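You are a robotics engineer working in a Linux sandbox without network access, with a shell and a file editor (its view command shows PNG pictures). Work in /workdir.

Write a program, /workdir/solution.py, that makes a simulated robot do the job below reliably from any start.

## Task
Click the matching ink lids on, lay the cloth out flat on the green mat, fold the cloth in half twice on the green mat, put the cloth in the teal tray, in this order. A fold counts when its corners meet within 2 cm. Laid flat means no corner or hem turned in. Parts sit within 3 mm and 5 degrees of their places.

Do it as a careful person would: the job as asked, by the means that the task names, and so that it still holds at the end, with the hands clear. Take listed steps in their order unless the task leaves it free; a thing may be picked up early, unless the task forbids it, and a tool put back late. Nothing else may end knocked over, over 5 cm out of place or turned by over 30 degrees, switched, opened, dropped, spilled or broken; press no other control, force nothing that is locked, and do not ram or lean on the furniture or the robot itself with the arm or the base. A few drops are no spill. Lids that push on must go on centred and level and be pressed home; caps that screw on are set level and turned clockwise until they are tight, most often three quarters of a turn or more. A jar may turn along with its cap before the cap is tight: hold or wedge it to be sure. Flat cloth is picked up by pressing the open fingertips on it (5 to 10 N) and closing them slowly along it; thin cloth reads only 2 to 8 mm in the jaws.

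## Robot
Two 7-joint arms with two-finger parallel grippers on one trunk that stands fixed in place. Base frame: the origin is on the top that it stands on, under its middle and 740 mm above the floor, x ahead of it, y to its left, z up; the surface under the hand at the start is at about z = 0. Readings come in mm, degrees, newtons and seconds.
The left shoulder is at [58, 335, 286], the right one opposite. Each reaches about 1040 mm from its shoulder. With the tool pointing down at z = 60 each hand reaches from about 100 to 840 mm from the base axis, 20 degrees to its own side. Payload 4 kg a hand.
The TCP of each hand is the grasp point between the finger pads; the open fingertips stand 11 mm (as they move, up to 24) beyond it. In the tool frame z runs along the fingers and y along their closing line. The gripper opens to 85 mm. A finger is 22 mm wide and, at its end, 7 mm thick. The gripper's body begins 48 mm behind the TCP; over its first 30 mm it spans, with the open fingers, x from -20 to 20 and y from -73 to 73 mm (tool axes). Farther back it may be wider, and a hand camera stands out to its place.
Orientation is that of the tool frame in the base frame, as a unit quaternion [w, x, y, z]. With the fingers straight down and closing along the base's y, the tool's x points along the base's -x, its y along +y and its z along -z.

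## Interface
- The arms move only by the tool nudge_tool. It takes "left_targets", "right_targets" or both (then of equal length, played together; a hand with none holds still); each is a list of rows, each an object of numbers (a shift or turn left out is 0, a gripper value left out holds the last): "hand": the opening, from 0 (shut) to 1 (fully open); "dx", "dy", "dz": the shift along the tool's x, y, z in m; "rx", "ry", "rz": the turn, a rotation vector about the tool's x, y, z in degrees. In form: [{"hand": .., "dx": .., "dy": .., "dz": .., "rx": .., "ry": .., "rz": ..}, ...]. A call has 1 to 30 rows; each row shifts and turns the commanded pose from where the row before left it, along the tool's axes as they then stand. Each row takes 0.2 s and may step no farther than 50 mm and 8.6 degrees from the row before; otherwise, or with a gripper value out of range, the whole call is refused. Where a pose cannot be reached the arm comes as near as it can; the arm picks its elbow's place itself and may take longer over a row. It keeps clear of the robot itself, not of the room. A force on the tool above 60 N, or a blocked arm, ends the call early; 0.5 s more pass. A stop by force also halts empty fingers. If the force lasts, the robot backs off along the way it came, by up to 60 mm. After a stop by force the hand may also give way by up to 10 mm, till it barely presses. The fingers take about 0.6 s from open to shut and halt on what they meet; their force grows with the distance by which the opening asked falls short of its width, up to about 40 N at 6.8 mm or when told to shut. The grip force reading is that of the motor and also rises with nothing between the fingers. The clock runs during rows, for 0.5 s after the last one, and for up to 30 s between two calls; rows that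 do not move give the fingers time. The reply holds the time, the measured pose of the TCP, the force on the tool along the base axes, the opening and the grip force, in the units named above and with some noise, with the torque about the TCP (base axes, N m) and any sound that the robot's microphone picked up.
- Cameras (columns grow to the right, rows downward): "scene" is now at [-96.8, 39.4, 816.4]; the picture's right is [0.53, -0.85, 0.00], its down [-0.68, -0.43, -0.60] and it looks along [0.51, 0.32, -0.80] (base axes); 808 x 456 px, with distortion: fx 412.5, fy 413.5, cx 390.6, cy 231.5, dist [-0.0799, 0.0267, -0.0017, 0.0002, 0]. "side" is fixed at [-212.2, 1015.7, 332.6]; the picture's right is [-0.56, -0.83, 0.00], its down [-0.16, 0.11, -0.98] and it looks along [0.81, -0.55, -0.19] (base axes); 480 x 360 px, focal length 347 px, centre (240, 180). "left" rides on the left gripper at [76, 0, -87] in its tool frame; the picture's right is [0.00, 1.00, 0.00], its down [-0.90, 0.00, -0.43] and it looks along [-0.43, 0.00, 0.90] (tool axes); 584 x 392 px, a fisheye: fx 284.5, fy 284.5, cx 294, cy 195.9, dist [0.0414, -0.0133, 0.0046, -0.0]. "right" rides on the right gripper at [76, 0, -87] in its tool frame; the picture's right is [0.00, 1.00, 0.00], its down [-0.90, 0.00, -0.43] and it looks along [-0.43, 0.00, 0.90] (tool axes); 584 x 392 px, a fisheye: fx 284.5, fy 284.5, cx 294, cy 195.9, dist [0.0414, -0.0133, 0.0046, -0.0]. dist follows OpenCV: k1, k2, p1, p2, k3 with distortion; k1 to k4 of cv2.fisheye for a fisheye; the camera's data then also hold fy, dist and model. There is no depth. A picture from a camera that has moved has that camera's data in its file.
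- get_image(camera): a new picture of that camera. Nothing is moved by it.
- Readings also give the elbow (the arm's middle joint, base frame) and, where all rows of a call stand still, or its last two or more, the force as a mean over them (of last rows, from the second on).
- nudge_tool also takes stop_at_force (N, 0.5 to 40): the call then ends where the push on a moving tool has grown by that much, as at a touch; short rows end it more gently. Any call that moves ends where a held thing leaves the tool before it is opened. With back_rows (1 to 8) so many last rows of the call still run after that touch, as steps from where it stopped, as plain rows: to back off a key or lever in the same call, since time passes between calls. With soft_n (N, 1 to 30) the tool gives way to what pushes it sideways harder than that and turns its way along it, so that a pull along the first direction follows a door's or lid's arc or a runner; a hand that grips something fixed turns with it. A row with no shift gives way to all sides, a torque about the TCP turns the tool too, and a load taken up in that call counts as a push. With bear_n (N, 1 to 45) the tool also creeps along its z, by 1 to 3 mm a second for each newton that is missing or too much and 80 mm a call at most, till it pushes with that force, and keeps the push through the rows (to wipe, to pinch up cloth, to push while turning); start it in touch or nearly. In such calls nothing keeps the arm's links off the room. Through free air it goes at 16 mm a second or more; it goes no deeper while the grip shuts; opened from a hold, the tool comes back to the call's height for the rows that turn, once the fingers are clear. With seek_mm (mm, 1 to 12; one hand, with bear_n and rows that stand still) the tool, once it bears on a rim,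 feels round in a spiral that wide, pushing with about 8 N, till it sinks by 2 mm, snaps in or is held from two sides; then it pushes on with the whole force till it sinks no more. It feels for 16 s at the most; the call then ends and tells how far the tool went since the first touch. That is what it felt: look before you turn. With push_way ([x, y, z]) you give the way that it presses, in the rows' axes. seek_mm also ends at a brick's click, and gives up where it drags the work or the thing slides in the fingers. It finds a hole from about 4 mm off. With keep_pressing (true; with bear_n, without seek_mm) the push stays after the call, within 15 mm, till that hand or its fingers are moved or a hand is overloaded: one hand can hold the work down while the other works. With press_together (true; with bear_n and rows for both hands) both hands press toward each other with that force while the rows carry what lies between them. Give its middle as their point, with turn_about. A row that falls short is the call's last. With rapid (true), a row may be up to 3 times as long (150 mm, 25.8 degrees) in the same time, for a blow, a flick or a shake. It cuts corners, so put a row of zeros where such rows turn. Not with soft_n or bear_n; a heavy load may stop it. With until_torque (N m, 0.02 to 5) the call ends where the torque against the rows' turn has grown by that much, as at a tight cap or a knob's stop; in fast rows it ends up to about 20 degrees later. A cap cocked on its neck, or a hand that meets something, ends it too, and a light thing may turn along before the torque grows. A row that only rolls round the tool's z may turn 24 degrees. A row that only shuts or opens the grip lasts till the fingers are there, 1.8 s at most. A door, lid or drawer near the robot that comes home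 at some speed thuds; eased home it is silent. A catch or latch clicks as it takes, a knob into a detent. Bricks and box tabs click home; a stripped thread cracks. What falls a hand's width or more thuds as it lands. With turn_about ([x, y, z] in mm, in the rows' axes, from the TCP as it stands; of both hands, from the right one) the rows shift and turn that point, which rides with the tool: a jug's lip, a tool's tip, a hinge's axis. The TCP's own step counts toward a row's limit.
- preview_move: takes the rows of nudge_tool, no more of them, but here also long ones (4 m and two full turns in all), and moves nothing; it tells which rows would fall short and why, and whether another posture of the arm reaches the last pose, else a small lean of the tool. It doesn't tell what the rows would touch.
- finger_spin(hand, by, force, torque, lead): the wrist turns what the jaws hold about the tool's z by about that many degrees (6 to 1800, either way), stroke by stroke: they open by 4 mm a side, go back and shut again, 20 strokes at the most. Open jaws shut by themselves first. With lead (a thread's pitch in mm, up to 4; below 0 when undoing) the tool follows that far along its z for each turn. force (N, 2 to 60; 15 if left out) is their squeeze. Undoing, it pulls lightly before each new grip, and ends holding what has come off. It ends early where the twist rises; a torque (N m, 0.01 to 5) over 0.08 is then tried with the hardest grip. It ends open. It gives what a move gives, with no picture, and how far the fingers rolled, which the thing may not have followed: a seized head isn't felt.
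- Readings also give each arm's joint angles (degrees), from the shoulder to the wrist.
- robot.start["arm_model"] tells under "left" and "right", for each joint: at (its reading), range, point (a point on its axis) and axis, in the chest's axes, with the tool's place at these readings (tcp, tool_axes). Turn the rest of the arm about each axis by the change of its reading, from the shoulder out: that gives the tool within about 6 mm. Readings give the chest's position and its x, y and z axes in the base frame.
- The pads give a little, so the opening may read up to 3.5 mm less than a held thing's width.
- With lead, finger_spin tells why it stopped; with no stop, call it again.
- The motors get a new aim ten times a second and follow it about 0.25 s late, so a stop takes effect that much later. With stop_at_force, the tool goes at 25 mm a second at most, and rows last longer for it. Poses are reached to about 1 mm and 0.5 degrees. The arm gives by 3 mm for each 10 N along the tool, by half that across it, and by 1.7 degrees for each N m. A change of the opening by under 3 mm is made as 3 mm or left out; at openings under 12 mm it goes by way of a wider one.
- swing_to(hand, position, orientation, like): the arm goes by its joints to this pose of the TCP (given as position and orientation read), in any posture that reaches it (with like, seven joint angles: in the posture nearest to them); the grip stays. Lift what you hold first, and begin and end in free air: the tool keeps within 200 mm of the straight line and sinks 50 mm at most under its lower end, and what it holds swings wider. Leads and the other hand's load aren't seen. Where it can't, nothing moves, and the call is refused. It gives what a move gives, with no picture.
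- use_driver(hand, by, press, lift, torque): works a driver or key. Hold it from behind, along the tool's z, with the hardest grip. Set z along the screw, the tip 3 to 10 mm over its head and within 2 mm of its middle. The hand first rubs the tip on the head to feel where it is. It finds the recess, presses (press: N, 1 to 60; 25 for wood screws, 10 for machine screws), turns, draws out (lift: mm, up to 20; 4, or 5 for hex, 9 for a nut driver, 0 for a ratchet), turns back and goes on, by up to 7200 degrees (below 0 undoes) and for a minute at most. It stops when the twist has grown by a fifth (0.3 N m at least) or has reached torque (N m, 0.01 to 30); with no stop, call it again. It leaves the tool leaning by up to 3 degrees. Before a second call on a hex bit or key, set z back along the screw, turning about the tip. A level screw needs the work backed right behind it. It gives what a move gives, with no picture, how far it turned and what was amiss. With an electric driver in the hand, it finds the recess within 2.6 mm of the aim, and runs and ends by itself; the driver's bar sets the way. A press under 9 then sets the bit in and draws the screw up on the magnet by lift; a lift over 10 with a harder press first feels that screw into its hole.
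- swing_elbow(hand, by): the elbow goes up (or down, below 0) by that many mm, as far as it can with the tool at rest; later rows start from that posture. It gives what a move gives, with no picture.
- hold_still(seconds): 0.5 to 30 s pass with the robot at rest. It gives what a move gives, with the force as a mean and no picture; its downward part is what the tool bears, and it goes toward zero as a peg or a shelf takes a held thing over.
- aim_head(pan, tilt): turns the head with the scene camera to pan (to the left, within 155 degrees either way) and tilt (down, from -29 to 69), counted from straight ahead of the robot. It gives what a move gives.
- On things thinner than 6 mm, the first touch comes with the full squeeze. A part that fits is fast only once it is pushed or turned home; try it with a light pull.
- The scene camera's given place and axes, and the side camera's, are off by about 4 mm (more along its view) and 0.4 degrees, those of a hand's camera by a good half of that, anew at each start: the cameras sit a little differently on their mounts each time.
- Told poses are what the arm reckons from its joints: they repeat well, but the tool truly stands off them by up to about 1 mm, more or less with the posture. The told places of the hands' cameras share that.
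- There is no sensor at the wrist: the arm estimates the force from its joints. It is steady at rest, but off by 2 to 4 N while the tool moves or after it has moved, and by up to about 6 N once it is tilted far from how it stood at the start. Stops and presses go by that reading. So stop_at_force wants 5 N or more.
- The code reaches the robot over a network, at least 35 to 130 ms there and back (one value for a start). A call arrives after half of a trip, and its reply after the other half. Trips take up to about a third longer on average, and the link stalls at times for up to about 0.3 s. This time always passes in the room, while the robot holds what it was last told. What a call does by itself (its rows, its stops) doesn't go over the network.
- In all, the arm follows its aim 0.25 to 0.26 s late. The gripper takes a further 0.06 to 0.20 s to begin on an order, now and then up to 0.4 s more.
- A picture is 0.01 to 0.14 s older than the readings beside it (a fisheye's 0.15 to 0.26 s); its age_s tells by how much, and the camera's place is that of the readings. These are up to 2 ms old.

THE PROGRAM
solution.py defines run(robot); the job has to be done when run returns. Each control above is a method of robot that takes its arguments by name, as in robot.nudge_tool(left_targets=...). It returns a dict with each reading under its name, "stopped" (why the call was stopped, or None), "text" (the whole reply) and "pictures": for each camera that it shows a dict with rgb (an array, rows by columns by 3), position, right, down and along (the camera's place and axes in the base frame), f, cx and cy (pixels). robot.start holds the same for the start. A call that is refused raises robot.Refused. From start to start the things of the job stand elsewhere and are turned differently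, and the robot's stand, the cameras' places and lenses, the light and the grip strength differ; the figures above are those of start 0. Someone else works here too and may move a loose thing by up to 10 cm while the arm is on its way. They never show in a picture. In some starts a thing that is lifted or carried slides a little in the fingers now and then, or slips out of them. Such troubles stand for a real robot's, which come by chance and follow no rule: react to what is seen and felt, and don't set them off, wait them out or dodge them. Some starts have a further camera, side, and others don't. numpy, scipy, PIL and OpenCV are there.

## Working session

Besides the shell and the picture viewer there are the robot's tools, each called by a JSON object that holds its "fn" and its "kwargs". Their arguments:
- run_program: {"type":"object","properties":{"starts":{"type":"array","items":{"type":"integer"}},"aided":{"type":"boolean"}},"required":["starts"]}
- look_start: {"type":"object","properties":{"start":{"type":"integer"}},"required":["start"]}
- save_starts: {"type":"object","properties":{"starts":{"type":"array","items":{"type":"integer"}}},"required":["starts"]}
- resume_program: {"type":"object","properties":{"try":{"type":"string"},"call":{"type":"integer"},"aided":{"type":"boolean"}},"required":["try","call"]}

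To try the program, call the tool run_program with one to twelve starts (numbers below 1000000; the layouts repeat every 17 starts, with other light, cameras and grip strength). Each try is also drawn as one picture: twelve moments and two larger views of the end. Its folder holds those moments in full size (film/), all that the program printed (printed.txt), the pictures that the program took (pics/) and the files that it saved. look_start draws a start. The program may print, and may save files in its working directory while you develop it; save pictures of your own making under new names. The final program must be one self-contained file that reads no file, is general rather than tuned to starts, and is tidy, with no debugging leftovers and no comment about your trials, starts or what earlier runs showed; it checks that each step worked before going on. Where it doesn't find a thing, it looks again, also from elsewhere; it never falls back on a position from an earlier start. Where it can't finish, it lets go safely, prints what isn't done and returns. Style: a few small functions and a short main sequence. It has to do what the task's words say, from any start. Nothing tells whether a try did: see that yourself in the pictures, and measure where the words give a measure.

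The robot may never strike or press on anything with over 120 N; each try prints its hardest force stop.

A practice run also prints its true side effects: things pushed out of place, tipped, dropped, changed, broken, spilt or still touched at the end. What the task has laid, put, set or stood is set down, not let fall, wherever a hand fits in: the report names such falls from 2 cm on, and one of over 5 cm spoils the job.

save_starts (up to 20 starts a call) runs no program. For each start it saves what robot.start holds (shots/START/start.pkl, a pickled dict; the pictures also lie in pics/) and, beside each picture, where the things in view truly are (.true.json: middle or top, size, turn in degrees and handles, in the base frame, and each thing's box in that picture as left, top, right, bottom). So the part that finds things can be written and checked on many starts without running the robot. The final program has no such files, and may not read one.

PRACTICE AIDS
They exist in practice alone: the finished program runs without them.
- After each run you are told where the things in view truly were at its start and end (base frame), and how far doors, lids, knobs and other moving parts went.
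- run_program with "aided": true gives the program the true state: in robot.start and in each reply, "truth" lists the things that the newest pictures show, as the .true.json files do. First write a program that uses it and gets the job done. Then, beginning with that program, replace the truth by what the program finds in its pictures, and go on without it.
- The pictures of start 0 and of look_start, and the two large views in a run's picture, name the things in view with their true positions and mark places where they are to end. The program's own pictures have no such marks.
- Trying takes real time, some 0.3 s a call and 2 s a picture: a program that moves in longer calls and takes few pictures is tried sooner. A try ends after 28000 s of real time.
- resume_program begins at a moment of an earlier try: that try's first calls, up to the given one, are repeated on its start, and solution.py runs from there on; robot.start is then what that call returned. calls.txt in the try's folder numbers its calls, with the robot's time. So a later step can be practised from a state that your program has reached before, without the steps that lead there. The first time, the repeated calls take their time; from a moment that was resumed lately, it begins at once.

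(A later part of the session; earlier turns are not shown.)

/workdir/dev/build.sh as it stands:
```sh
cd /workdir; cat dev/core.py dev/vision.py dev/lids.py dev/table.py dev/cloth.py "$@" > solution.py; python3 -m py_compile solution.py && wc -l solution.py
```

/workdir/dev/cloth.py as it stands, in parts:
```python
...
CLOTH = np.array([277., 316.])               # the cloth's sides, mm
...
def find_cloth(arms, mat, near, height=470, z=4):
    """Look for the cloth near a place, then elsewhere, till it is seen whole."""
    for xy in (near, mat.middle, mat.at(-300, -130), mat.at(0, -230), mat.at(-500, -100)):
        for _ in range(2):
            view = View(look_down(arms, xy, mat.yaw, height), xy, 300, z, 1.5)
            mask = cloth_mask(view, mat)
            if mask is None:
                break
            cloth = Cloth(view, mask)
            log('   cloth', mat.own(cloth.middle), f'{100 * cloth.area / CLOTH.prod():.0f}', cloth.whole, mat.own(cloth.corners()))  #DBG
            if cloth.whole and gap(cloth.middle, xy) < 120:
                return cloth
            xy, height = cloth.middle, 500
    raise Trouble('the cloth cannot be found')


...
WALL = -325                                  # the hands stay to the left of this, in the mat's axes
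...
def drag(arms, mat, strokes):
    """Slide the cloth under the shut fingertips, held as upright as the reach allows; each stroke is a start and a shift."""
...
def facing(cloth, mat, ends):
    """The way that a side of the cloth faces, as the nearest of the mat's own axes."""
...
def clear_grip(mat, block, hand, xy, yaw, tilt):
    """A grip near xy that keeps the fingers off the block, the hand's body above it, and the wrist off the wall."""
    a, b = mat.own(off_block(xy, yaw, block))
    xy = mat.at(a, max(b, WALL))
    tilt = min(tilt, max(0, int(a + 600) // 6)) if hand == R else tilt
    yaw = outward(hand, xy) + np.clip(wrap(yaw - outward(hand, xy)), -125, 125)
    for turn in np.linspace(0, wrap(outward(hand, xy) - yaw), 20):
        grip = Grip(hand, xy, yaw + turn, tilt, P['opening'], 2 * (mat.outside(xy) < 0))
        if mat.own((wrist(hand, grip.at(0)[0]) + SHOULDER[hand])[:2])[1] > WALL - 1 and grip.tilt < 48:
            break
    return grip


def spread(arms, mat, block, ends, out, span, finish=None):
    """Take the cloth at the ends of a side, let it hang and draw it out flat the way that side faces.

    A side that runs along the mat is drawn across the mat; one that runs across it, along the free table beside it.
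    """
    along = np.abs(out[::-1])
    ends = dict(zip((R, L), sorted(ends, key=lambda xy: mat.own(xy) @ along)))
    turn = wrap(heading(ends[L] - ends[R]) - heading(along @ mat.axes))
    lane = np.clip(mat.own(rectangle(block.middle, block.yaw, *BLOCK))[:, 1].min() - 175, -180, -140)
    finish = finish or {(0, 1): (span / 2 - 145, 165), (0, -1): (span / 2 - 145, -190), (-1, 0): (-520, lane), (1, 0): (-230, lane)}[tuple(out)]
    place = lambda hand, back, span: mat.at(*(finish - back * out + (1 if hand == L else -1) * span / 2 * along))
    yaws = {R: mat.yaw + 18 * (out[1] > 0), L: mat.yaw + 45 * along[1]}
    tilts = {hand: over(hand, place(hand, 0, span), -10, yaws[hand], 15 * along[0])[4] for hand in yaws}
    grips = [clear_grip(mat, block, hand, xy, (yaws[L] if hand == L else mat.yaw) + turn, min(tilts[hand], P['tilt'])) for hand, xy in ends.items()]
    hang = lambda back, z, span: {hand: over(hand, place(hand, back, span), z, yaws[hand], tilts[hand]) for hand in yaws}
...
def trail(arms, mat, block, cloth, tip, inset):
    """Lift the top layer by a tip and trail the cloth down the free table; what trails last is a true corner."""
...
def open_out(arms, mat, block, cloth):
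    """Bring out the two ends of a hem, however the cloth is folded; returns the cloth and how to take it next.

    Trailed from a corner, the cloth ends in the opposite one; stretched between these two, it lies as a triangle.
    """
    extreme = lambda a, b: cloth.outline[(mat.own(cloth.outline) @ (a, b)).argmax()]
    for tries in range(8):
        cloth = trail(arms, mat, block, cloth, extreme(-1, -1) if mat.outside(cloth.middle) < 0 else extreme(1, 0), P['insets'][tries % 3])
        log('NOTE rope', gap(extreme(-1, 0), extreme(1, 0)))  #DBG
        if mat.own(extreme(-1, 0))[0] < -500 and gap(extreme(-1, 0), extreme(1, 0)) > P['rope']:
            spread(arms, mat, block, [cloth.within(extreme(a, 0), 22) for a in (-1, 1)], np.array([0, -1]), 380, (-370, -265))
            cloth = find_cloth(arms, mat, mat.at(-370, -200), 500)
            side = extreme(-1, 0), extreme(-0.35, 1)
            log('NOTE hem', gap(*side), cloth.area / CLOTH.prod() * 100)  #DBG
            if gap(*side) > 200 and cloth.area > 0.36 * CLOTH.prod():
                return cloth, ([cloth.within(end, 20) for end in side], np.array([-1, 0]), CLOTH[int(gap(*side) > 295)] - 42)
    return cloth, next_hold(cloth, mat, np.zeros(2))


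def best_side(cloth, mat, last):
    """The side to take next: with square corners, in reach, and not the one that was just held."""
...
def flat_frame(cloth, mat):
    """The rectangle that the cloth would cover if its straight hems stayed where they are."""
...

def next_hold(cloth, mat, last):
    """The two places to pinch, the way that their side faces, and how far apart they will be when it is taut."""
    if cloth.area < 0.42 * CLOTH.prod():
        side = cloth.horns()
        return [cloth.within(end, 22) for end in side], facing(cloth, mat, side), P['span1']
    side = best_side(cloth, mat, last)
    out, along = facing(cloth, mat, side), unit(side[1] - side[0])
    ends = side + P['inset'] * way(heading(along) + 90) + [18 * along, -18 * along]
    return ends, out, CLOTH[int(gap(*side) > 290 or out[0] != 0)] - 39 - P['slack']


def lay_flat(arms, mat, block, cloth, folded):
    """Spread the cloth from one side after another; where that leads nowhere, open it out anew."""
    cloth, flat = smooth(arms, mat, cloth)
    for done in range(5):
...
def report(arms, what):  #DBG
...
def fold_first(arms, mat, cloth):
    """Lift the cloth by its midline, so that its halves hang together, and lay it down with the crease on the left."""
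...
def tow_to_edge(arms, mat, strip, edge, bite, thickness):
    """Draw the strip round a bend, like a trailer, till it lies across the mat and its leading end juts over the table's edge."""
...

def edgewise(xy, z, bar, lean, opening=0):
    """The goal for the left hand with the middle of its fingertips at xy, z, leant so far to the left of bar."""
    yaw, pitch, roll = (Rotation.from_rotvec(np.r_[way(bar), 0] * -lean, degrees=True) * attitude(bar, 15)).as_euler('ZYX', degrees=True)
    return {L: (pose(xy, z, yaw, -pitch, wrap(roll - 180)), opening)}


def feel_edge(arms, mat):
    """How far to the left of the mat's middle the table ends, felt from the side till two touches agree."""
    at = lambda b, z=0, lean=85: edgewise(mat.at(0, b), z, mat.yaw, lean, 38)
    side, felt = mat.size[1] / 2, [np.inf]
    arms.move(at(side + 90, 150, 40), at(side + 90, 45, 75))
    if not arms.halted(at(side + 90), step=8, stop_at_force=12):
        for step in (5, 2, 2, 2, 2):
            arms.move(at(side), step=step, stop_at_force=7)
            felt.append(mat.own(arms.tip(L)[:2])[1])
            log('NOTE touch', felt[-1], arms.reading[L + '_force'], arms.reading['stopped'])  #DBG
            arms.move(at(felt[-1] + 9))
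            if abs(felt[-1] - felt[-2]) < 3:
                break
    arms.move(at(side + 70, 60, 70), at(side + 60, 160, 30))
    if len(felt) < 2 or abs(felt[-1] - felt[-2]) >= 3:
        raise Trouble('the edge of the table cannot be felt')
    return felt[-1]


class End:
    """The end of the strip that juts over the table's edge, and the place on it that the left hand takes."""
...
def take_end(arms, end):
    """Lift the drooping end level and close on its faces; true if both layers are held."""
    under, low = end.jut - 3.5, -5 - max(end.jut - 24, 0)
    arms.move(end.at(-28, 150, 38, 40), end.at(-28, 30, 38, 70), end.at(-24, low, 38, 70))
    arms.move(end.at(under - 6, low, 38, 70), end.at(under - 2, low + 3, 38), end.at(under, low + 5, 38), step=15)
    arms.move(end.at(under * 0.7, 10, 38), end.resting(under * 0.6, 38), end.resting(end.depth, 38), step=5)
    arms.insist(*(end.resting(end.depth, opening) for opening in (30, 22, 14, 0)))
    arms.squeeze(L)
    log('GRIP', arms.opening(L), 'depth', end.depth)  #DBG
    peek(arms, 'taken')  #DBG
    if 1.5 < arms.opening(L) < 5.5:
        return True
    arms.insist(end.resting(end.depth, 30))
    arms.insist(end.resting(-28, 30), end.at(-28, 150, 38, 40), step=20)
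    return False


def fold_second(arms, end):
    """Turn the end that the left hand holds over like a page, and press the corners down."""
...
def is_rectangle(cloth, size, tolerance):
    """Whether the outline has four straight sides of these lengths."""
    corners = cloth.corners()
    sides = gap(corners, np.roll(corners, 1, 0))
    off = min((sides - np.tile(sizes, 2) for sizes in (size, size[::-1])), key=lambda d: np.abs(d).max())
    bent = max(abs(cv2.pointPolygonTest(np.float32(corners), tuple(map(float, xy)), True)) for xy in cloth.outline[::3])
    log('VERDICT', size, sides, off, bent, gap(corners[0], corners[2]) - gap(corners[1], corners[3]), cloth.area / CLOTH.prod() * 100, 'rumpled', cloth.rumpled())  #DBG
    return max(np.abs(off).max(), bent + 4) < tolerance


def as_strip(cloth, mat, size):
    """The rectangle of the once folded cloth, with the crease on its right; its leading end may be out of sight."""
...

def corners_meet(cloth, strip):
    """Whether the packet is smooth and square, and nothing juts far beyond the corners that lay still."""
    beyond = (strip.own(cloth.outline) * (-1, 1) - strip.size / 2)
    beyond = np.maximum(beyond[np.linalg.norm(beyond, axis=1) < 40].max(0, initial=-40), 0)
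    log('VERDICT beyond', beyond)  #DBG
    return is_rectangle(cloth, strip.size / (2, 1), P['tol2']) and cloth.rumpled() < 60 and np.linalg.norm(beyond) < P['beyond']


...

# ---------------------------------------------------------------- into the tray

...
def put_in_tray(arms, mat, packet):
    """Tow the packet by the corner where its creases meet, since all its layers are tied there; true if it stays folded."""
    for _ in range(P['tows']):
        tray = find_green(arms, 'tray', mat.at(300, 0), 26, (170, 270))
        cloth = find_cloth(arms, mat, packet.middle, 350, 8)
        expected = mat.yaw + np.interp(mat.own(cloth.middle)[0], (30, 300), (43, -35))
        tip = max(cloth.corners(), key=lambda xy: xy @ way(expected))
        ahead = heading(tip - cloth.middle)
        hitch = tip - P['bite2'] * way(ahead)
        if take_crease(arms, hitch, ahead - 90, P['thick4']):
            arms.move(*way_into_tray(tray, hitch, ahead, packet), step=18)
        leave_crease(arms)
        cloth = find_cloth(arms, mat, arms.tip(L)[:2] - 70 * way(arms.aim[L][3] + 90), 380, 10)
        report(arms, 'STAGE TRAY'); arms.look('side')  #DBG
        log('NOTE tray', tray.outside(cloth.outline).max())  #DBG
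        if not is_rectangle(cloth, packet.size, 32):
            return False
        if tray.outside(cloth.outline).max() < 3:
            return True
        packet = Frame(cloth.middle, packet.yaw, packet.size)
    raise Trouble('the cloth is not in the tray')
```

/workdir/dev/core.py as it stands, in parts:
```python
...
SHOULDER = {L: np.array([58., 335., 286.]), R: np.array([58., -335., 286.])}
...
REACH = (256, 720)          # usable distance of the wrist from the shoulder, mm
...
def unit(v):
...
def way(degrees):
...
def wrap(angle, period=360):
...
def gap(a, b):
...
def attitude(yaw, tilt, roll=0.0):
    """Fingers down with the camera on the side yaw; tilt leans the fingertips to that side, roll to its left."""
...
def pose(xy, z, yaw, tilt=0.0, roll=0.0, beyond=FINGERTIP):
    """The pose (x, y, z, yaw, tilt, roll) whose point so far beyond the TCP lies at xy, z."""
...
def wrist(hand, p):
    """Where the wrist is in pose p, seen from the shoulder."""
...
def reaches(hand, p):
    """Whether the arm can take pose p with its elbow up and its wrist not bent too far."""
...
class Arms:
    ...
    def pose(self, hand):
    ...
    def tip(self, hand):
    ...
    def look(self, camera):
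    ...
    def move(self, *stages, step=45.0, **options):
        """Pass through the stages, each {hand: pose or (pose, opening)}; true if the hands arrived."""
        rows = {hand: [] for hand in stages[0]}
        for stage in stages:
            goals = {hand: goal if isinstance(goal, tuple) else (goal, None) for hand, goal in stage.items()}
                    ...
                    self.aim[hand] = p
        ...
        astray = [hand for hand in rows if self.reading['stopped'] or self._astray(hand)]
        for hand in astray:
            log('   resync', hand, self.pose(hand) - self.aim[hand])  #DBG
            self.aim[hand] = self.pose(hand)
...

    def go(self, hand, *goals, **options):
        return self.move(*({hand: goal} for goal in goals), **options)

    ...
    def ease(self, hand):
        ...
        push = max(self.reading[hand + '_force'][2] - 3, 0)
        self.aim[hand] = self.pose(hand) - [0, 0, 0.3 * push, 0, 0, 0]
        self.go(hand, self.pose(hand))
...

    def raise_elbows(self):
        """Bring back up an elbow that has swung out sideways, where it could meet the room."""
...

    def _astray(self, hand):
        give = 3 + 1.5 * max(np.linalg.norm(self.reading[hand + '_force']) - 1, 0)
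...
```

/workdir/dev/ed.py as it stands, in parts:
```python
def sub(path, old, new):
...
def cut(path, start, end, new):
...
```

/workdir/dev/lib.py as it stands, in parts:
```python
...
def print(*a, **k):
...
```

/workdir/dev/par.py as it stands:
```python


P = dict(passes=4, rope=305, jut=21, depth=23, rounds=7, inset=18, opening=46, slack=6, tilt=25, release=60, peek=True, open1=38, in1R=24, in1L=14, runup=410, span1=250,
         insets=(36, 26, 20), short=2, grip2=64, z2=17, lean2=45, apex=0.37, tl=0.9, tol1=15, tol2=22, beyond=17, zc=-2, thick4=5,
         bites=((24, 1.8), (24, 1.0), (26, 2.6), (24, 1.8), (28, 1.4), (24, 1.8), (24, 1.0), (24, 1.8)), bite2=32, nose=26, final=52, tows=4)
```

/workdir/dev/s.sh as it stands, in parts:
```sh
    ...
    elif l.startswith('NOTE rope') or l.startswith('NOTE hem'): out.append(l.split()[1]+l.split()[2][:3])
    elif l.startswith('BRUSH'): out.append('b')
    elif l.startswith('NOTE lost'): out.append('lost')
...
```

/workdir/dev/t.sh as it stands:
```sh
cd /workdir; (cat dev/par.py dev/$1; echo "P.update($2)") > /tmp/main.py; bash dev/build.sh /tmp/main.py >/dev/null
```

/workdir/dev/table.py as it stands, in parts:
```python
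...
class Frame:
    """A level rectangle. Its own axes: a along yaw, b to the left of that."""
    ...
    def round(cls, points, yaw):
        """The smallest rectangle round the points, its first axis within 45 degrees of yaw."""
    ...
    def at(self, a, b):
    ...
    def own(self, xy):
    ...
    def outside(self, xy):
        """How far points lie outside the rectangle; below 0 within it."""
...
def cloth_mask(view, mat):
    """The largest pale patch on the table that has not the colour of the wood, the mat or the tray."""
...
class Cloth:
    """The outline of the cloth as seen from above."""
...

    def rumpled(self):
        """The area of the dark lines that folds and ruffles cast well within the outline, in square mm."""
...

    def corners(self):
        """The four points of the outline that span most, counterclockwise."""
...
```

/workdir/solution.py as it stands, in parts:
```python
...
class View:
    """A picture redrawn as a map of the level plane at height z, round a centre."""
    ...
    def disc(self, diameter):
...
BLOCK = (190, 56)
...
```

View /tmp/a.png

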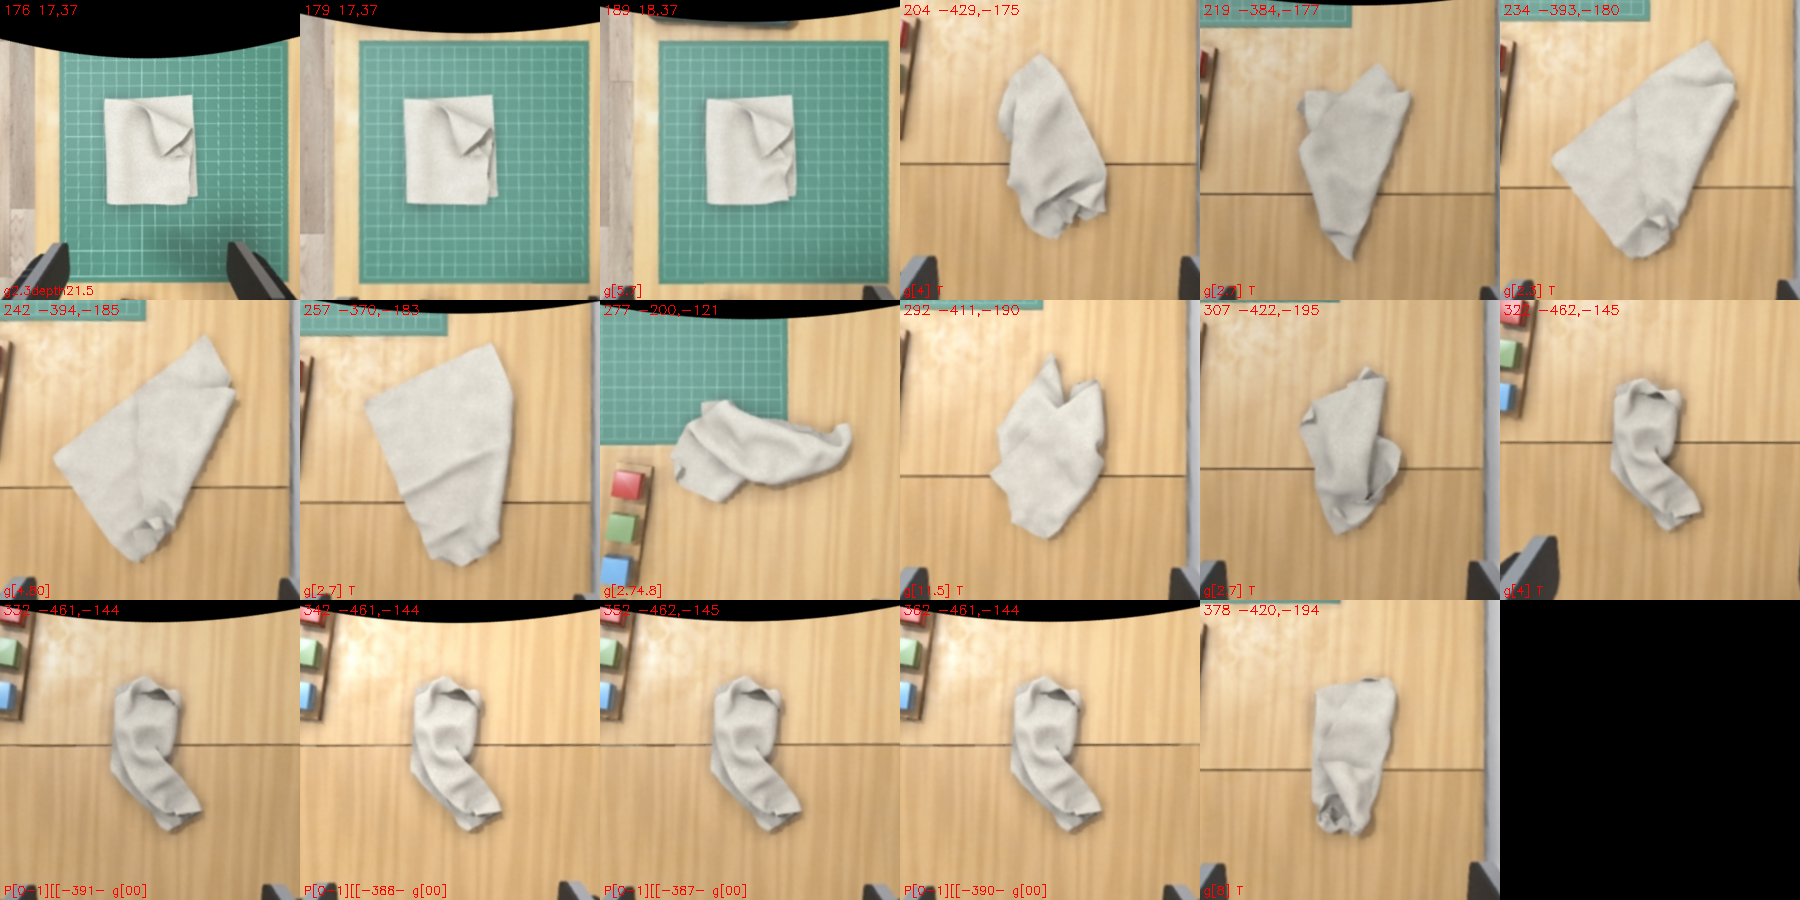

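```bash
cd /workdir; for d in runs/127_* runs/126_*; do grep -m1 -A2 "STAGE LIDS" $d/log.txt | tail -2 | sed -E 's/.* p=\[[^,]*,[^,]*,([^,]*),([^,]*),([^,]*),([^]]*)\] F=(\[[^]]*\]).*/z\1 y\2 t\3 r\4 F\5/' | tr '\n' '|'; echo $d; done; sed -n 84,96p runs/127_start43/log.txt | cut -c1-200; sed -n 106,126p runs/127_start43/log.txt | cut -c1-220
```

```text
z 46.6 y 59.9 t 3.7 r -75.6 F[2.0, -4.2, 4.2]|z -1.9 y 59.8 t 0.9 r -85.4 F[1.5, -5.0, 4.8]|runs/127_start34
z 51.4 y 59.4 t 4.0 r -75.5 F[0.1, 2.2, -2.8]|z 1.9 y 59.9 t 1.4 r -85.3 F[1.4, 3.1, -1.6]|runs/127_start35
z 46.0 y 59.2 t 3.6 r -75.2 F[0.9, 2.6, 0.5]|z -3.1 y 59.7 t 1.0 r -85.0 F[0.7, 1.8, 0.9]|runs/127_start36
z 49.0 y 59.8 t 4.1 r -75.5 F[0.9, 1.7, -1.8]|z 0.3 y 60.1 t 1.4 r -85.5 F[-0.2, 1.0, -1.5]|runs/127_start38
z 50.2 y 59.5 t 4.2 r -75.7 F[-1.7, 0.8, 2.8]|z 1.5 y 59.8 t 1.4 r -85.1 F[-0.9, -0.9, 3.7]|runs/127_start39
z 51.0 y 59.4 t 4.2 r -75.4 F[0.7, -1.1, 3.4]|z 1.3 y 60.0 t 1.6 r -85.0 F[1.4, -2.7, 1.5]|runs/127_start40
z 50.6 y 59.5 t 3.7 r -75.5 F[3.9, 0.0, 1.4]|z 1.6 y 59.7 t 1.4 r -84.9 F[4.6, -0.6, 2.0]|runs/127_start41
z 47.8 y 59.8 t 3.7 r -75.2 F[-3.0, 2.6, -3.7]|z -1.0 y 60.3 t 1.3 r -84.8 F[-3.1, 2.3, -1.7]|runs/127_start42
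z 46.0 y 59.6 t 3.5 r -75.2 F[2.6, 1.2, 0.8]|z -4.0 y 59.7 t 0.4 r -84.8 F[2.3, 0.9, 2.0]|runs/127_start43
z 51.7 y 59.7 t 4.0 r -75.1 F[-1.1, 0.6, 0.9]|z 3.3 y 59.9 t 1.5 r -84.8 F[-1.0, 0.9, 0.2]|runs/127_start44
z 48.2 y 59.4 t 3.7 r -75.7 F[0.9, 0.5, -0.4]|z -1.1 y 60.0 t 1.1 r -85.3 F[1.6, 3.8, 1.4]|runs/127_start45
z 49.1 y 59.4 t 3.7 r -75.5 F[0.0, 1.5, -0.4]|z -0.7 y 60.0 t 1.2 r -85.1 F[2.0, 0.8, 0.9]|runs/127_start46
z 52.9 y 59.4 t 4.1 r -75.3 F[1.3, -0.4, -1.3]|z 2.9 y 59.9 t 1.4 r -85.0 F[1.1, -1.9, 0.7]|runs/126_start17
z 51.0 y 59.5 t 4.0 r -75.4 F[-4.2, -2.5, 1.1]|z 2.9 y 60.1 t 1.5 r -85.2 F[-2.8, -1.2, 3.5]|runs/126_start18
z 48.4 y 59.4 t 3.5 r -75.2 F[-1.4, 4.1, 0.9]|z -2.1 y 59.8 t 1.3 r -85.0 F[-0.7, 2.7, 1.2]|runs/126_start19
z 50.8 y 59.7 t 3.6 r -75.4 F[-3.2, -2.2, -2.6]|z 1.9 y 59.7 t 1.5 r -85.1 F[-3.5, -3.4, -1.0]|runs/126_start21
z 50.4 y 59.6 t 4.0 r -75.4 F[4.0, -1.4, 3.6]|z 0.7 y 60.2 t 1.6 r -85.1 F[4.1, -2.5, 3.5]|runs/126_start25
z 52.7 y 59.8 t 4.1 r -75.5 F[2.2, 0.4, 1.9]|z 2.8 y 60.2 t 1.3 r -85.3 F[2.6, -0.7, 2.0]|runs/126_start26
z 51.0 y 59.5 t 3.8 r -75.3 F[-0.8, 0.9, 0.9]|z 1.8 y 59.9 t 1.4 r -85.4 F[-2.1, 0.4, -0.9]|runs/126_start27
z 47.5 y 59.7 t 3.7 r -75.6 F[0.2, -3.8, 0.4]|z -1.8 y 60.0 t 1.1 r -85.4 F[1.9, -4.2, 1.2]|runs/126_start29
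z 50.8 y 59.3 t 4.0 r -75.5 F[8.9, -1.7, -1.6]|z 1.3 y 59.9 t 1.4 r -85.4 F[8.4, -1.2, -0.8]|runs/126_start30
z 50.0 y 59.8 t 3.8 r -75.3 F[1.0, -2.6, -0.8]|z 0.7 y 60.1 t 1.3 r -84.8 F[0.9, -1.8, 0.6]|runs/126_start31
z 51.1 y 59.4 t 3.7 r -75.7 F[-4.0, -1.7, 0.5]|z 1.6 y 59.7 t 1.5 r -85.1 F[-2.3, 0.7, 3.0]|runs/126_start32
runs/126_start33
[60] t=74.7 l n=8 p=[477.3, 324.9, 45.4, 66.0, -3.4, 0.3] F=[-0.2, 1.2, 2.3] w=38.9 gf=33.5 ["stopped in row 8 (left hand): the force on the tool changed by as much as was asked; the commanded pose no
   resync left [0.6, -0.4, 5.8, -0.1, -0.4, 0.3]
[61] t=76.9 l n=8 p=[477.4, 325.0, 43.7, 66.1, -3.1, -0.0] F=[-3.5, 0.1, 19.9] w=38.9 gf=33.8 ['heard: snap']
[62] t=77.6 l n=1 p=[477.4, 324.8, 43.7, 66.1, -2.6, -0.1] F=[-1.8, -0.6, 9.3] w=38.9 gf=33.4 
[63] t=79.0 l n=1 p=[477.3, 324.9, 43.7, 66.1, -2.4, -0.2] F=[1.3, -0.7, 0.1] w=54.0 gf=0.1 
[64] t=80.1 l n=2 p=[477.7, 325.3, 96.3, 66.1, -3.3, 0.4] F=[0.7, 1.7, -1.6] w=54.0 gf=0.1 
[65] t=82.8 l n=7 p=[452.4, 421.2, 280.1, 19.9, -0.6, -0.2] F=[1.3, 1.3, 0.4] w=54.0 gf=0.1 
[66] picture scene None None None
   ink ([[530.0, 457.0], [511.0, 396.0], [477.0, 337.0]], {})
[67] t=85.0 l n=6 p=[461.4, 353.2, 297.2, 44.9, 9.5, 0.3] F=[0.9, 2.2, -0.4] w=84.7 gf=0.0 r n=6 p=[330.1, -199.7, 244.1, 20.0, 0.2, 0.2] F=[0.1, -0.1, 0.5] w=85.1 gf=0.0 
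[68] picture left None None None
   block [503.5, 381.5] -114.6
STAGE LIDS 85.0
[74] t=98.5 l n=1 p=[511.9, 654.2, -4.5, 59.6, 1.1, -85.4] F=[16.1, -4.9, -16.5] w=40.0 gf=6.5 
[75] t=100.7 l n=8 p=[495.4, 673.0, 181.3, 52.8, 12.8, -31.1] F=[0.2, 2.0, -0.7] w=38.1 gf=0.0 
[76] t=104.3 l n=15 p=[511.6, 150.8, 332.5, 45.2, 10.0, -0.3] F=[0.9, 3.0, 0.5] w=85.1 gf=0.0 r n=15 p=[330.1, -199.6, 244.1, 20.0, 0.2, 0.2] F=[0.0, -0.2, 0.5] w=85.1 gf=0.0 
[77] picture left None None None
   cloth [-309.1, -103.7] 21 True [[-392.3, -165.0], [-321.2, -189.4], [-214.1, -84.4], [-367.9, 5.8]]
[78] t=107.4 l n=8 p=[503.4, 381.7, 83.2, 65.2, 0.0, -0.2] F=[-1.2, 1.4, 0.2] w=85.1 gf=0.0 
[79] t=108.3 l n=1 p=[503.3, 380.8, 52.7, 65.2, 0.0, -0.2] F=[-0.4, 1.4, 0.0] w=85.1 gf=0.0 
[80] t=110.4 l n=8 p=[503.7, 380.9, 16.7, 65.2, 0.0, -0.2] F=[0.3, -0.1, 0.1] w=85.1 gf=0.0 
[81] t=112.1 l n=2 p=[502.9, 381.6, 23.0, 65.2, 0.0, -0.2] F=[-0.4, -0.4, -1.3] w=58.5 gf=0.0 
[82] t=113.6 l n=1 p=[502.9, 381.5, 23.1, 65.2, 0.0, -0.2] F=[-0.7, -0.6, -1.2] w=56.2 gf=34.1 
[83] t=115.9 l n=8 p=[377.2, 356.4, 31.3, 65.1, -0.1, -0.1] F=[1.2, 1.4, -3.1] w=56.2 gf=33.7 
[84] t=117.7 l n=6 p=[377.8, 356.7, 21.2, 65.3, -0.1, -0.1] F=[-1.7, 0.7, 3.0] w=56.2 gf=33.3 
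[85] t=118.8 l n=1 p=[377.7, 356.6, 20.2, 65.3, -0.1, -0.1] F=[-1.6, 0.6, 0.2] w=85.1 gf=0.0 
[86] t=119.8 l n=2 p=[377.8, 357.1, 102.3, 65.3, -0.0, -0.3] F=[0.5, 0.0, -0.8] w=85.1 gf=0.0 
[87] t=121.7 l n=7 p=[332.2, 312.7, 302.6, 45.1, 10.0, -0.1] F=[-0.3, 1.7, -0.3] w=85.1 gf=0.1 r n=7 p=[330.1, -199.7, 244.1, 20.0, 0.2, 0.2] F=[0.1, -0.2, 0.5] w=85.1 gf=0.0 
[88] picture left None None None
   block [379.4, 356.4] -114.8
PASS [-1.0, 0.0] [[-374.0, -150.0], [-355.0, -16.0]] 654.5
[89] t=124.8 r n=11 p=[520.0, 131.1, 72.8, 37.2, 0.3, 0.1] F=[0.3, 1.4, 0.8] w=46.2 gf=0.0 l n=11 p=[436.5, 238.4, 72.3, 82.0, 0.1, -0.1] F=[0.8, 2.4, 0.3] w=46.2 gf=0.0 
[90] t=126.2 r n=4 p=[523.6, 131.5, 22.5, 37.0, 1.1, -0.5] F=[1.0, -2.5, 15.2] w=48.1 gf=4.5 l n=4 p=[440.6, 237.8, 22.2, 82.1, 0.0, -1.2] F=[1.4, 2.1, 12.5] w=48.1 gf=3.0 
NOTE [[1.0, -2.5, 15.2], [1.4, 2.1, 12.5]]
```

```bash
cd /workdir; cp dev/cloth.py dev/cloth_127.py; cp dev/core.py dev/core_127.py; python3 - <<'E'
exec(open('dev/ed.py').read())
# ---- core
cut('dev/core.py',"        for hand in astray:\n","    def go(self",'''        for hand in rows:
            if hand in astray or (self.tip(hand)[2] > 28 and gap(self.pose(hand)[:3], self.aim[hand][:3]) > 1.5):
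                log('   resync', hand, self.pose(hand) - self.aim[hand])  #DBG
                self._resync(hand)
        return not astray

''')
cut('dev/core.py',"        self.aim[hand] = self.pose(hand) - [0, 0, 0.3 * push","    def raise_elbows",'''        self._resync(hand)
        here = self.aim[hand]
        self.aim[hand] = here - [0, 0, 0.3 * push, 0, 0, 0]
        self.go(hand, here)
        self._resync(hand)

''')
sub('dev/core.py',"    def _astray(self, hand):",'''    def _resync(self, hand):
        """Take the measured place for the one last told; the angles, read less finely, only if they have changed."""
        now = self.pose(hand)
        turned = np.abs(now - self.aim[hand])[3:].max() > 1.3 or 'now the measured one' in self.reading['text']
        self.aim[hand] = now if turned else np.r_[now[:3], self.aim[hand][3:]]

    def _astray(self, hand):''')
# ---- edge work
cut('dev/cloth.py',"def edgewise(","def feel_edge",'''def edgewise(xy, z, bar, lean, opening=0):
    """The goal for the left hand with the middle of its fingertips at xy, z, leant so far to the left of bar."""
    for tilt in range(P['splay'], 50):
        yaw, pitch, roll = (Rotation.from_rotvec(np.r_[way(bar), 0] * -lean, degrees=True) * attitude(bar, tilt)).as_euler('ZYX', degrees=True)
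        p = pose(xy, z, yaw, -pitch, wrap(roll - 180))
        if np.linalg.norm(wrist(L, p)) <= REACH[1]:
            break
    return {L: (p, opening)}


''')
sub('dev/cloth.py',"at = lambda b, z=0, lean=85:","at = lambda b, z=6, lean=85:")
sub('dev/cloth.py',"""    arms.move(end.at(-28, 150, 38, 40), end.at(-28, 30, 38, 70), end.at(-24, low, 38, 70))
    arms.move(end.at(under - 6, low, 38, 70),""","""    arms.move(end.at(-28, 150, 38, 40), end.at(-28, 35, 38, 70))
    arms.move(end.at(-24, low, 38, 70), end.at(under - 6, low, 38, 70),""")
sub('dev/par.py',"jut=21","jut=20.5, splay=28")
# ---- shading
cut('dev/table.py',"    def rumpled(self):","    def corners(self):",'''    def shading(self):
        """How much darker than its surroundings each place within the outline is, as at rucks and hems; NaN elsewhere."""
        view = self.view
        inner = cv2.erode(self.mask.astype(np.uint8), view.disc(10)).astype(np.float32)
        blur = lambda values, mm: cv2.GaussianBlur(values * inner, (0, 0), mm / view.grain) + 1e-6
        mean = lambda mm: blur(view.light, mm) / blur(1, mm)
        return np.where(inner > 0, mean(8) - mean(2), np.nan)

''')
sub('dev/cloth.py',", 'rumpled', cloth.rumpled())",", 'rumpled', 0)")
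cut('dev/cloth.py',"def corners_meet(","# ---------------------------------------------------------------- into the tray",'''def rucked(cloth, strip, mat, edge):
    """Whether the top layer has a ruck where the leading end was pinched."""
    a, b = np.moveaxis(strip.own(cloth.view.xy), 2, 0)
    shading, lying = cloth.shading(), mat.own(cloth.view.xy)[..., 1] < edge - 9
    ahead, behind = (np.nanstd(shading[part & lying & (b < 0)]) for part in (a > strip.size[0] / 2 - 100, a < 0))
    log('NOTE ruck', ahead * 1000, behind * 1000)  #DBG
    return ahead > max(0.011, 1.6 * behind)


def corners_meet(cloth, strip):
    """Whether the packet is square, and the flap neither juts beyond the corners that lay still nor falls short of them."""
    inward = lambda xy: strip.size / 2 + strip.own(xy) * (1, -1)
    outline, places, shading = inward(cloth.outline), inward(cloth.view.xy), cloth.shading()
    beyond = np.maximum(-outline[np.linalg.norm(outline, axis=1) < 40].min(0, initial=40), 0)
    lines = [np.nanmax(shading[(places.min(2) > 13) & (places < far).all(2)], initial=0) for far in (70, strip.size / (2, 1) - 30)]
    log('VERDICT beyond', beyond, np.array(lines) * 1000)  #DBG
    return is_rectangle(cloth, strip.size / (2, 1), P['tol2']) and np.linalg.norm(beyond) < P['beyond'] and lines[0] < 0.06 and lines[1] < 0.18


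def fold_twice(arms, mat, edge, cloth):
    """Fold the flat cloth; returns the packet, or None if a fold went wrong."""
    size, strokes = flat_frame(cloth, mat).size / (1, 2), 0
    fold_first(arms, mat, cloth)
    cloth = find_cloth(arms, mat, mat.at(-30, -80), 400, 6)
    if not is_rectangle(cloth, size, P['tol1']):
        report(arms, 'STAGE BAD STRIP')  #DBG
        return None
    for bite, thickness in P['bites']:
        report(arms, 'STAGE STRIP')  #DBG
        strip = as_strip(cloth, mat, size)
        if not strip:
            return None
        end = End(mat, strip, edge)
        log('NOTE strip', strip.yaw - mat.yaw, strip.size, end.jut)  #DBG
        if rucked(cloth, strip, mat, edge):
            strokes += 1
            if strokes > 2:
                return None
            log('RUB')  #DBG
            drag(arms, mat, {L: (strip.at(*size / 2 - (50, 55)), (4, 13) @ strip.axes)})
        elif end.jut < 17 or abs(strip.yaw - mat.yaw - 90) > 8:
            tow_to_edge(arms, mat, strip, edge, bite, thickness)
        elif take_end(arms, end):
            fold_second(arms, end)
            cloth = find_cloth(arms, mat, strip.at(-size[0] / 4, 0), 330, 8)
            report(arms, 'STAGE PACKET'); arms.look('side')  #DBG
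            return Frame.round(cloth.outline, mat.yaw) if corners_meet(cloth, strip) else None
        cloth = find_cloth(arms, mat, mat.at(-10, 60), 400, 6)


''')
sub('dev/par.py',"beyond=17","beyond=14")
sub('dev/cloth.py',"        if not is_rectangle(cloth, packet.size, 32):\n","        log('NOTE size', np.sort(Frame.round(cloth.outline, 0).size) - np.sort(packet.size))  #DBG\n        if (np.sort(Frame.round(cloth.outline, 0).size) - np.sort(packet.size)).max() > 22:\n")
sub('dev/cloth.py',"mat.at(0, -230), mat.at(-500, -100)):","mat.at(0, -230), mat.at(-500, -100), mat.at(280, 0)):")
# ---- lay flat
sub('dev/cloth.py',"""        if mat.own((wrist(hand, grip.at(0)[0]) + SHOULDER[hand])[:2])[1] > WALL - 1 and grip.tilt < 48:""",
"""        p = grip.at(0)[0]
        if reaches(hand, p) and mat.own((wrist(hand, p) + SHOULDER[hand])[:2])[1] > WALL - 1 and grip.tilt < 46:""")
sub('dev/cloth.py',"key=lambda xy: mat.own(xy) @ along)))","key=lambda xy: mat.own(xy) @ (along + (0, 0.3)))))")
sub('dev/cloth.py',"""        cloth = trail(arms, mat, block, cloth, extreme(-1, -1) if mat.outside(cloth.middle) < 0 else extreme(1, 0), P['insets'][tries % 3])""",
"""        tip = extreme(-1, -1) if mat.outside(cloth.middle) < 0 else extreme(0, 1) if tries % 4 == 3 else extreme(1, 0)
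        cloth = trail(arms, mat, block, cloth, tip, P['insets'][tries % 3])""")
sub('dev/cloth.py',"""    side = best_side(cloth, mat, last)
    out, along = facing(cloth, mat, side), unit(side[1] - side[0])
""","""    side = best_side(cloth, mat, last)
    out = facing(cloth, mat, side)
    if cloth.area > 0.7 * CLOTH.prod() and mat.outside(cloth.middle) < 0 and tucked_across(cloth, flat_frame(cloth, mat)):
        corners = cloth.corners()
        side = min((corners[[i - 1, i]] for i in range(4)), key=lambda ends: mat.own(ends)[:, 0].sum())
        out = np.array([0, 1])
        log('NOTE quarter')  #DBG
    along = unit(side[1] - side[0])
""")
sub('dev/cloth.py',"def next_hold(cloth, mat, last):",'''def tucked_across(cloth, frame):
    """Whether the near or the far hem is turned in, which no slide to the side mends; the cloth then needs a quarter turn."""
    return max(gap(cloth.outline, frame.at(a * frame.size[0] / 2, 0)).min() for a in (-1, 1)) > 18


def next_hold(cloth, mat, last):''')
s=open('dev/s.sh').read()
s=s.replace("    elif l.startswith('BRUSH')","    elif l.startswith('RUB'): out.append('RUB')\n    elif l.startswith('NOTE quarter'): out.append('Q')\n    elif l.startswith('NOTE ruck'): out.append('r'+l.split()[2])\n    elif l.startswith('BRUSH')")
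open('dev/s.sh','w').write(s)
E
grep -n "along + (0, 0.3)" dev/cloth.py; bash dev/t.sh m5.py "cap=800"; cat > /tmp/x.py <<'E'
import pickle,re
src=open('/workdir/solution.py').read(); import os; os.chdir('/tmp'); exec(src); os.chdir('/workdir')
def log(*a): print(*a)
mat=Frame((677,500),45,(380,360))
def cl(run,n,mid,z):
    pic,_,_=pickle.load(open(f'runs/{run}/look{n:03d}_left.pkl','rb')); v=View(pic,mat.at(*mid),300,z,1.5); return Cloth(v,cloth_mask(v,mat))
for s in (34,39,45,40,41,35):
    run=f'127_start{s}'; last=None
    for l in open(f'runs/{run}/log.txt'):
        m=re.match(r'\[(\d+)\] picture left',l)
        if m: last=int(m.group(1))
        if l.startswith('   green'):
            g=re.findall(r'\[.*?\]',l); sz=eval(g[1])
            if max(sz)>300: mat=Frame(eval(g[0]),float(l.split(']')[1].split()[0]),sz)
        if l.startswith('   cloth'): mid=eval(re.findall(r'\[.*?\]',l)[0])
        if l.startswith('NOTE strip'):
            c=cl(run,last,mid,6); st=as_strip(c,mat,np.array([277,158.])); print(s,rucked(c,st,mat,221))
        if l.startswith('STAGE PACKET'): print(s,'packet',corners_meet(cl(run,last,mid,8),st))
mat=Frame((677,500),45,(380,360)); block=Frame((379,356),65,BLOCK)
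c=cl('127_start43',156,(-13,0),4); h=next_hold(c,mat,np.array([0,-1])); print(mat.own(h[0]),h[1:])
for hand,xy in zip((L,R),h[0]):
    g=clear_grip(mat,block,hand,xy,mat.yaw+90,25); print(hand,mat.own(g.xy),g.yaw-mat.yaw,g.tilt)
E
python3 /tmp/x.py | grep -v -E "^   side|^VERDICT \["
```

```text
234:    ends = dict(zip((R, L), sorted(ends, key=lambda xy: mat.own(xy) @ (along + (0, 0.3)))))
NOTE ruck 5.1003847 4.505478
34 False
NOTE ruck 19.98329 4.9921393
34 True
VERDICT beyond [1.13103615 8.77377974] [195.17946 352.55383]
34 packet False
NOTE ruck 5.747576 4.070144
39 False
NOTE ruck 18.011421 4.0783715
39 True
VERDICT beyond [ 0.38112539 10.27140273] [158.2651 158.2651]
39 packet False
NOTE ruck 5.184875 4.511925
45 False
NOTE ruck 11.7929945 5.1651053
45 True
VERDICT beyond [8.0087629  0.32442322] [15.482426 27.004242]
45 packet True
NOTE ruck 5.7270684 4.8332314
40 False
NOTE ruck 4.6478868 4.490025
40 False
VERDICT beyond [2.57029227 4.90116331] [20.256042 28.176308]
40 packet True
NOTE ruck 9.720663 6.1307073
41 False
NOTE ruck 6.5791316 5.8193874
41 False
VERDICT beyond [ 1.47028732 14.92578458] [20.792961 28.843403]
41 packet False
NOTE ruck 6.297183 5.573081
35 False
NOTE ruck 4.8730936 5.600715
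35 False
VERDICT beyond [ 0.06908175 10.55367861] [20.712376 34.2474  ]
35 packet True
NOTE quarter
[[-112.32793649  138.47230145]
 [-136.62305149 -126.90510852]] (array([0, 1]), np.float64(271.0))
left [-112.32793649  138.47230145] 90.0 25.0
right [-136.62305149 -126.90510852] 34.20605127688616 41.0
```

```bash
cd /workdir; bash dev/t.sh m5.py "cap=800"; wc -l solution.py; python3 -c "import ast;ast.parse(open('solution.py').read())"
```

```text
1451 solution.py
```

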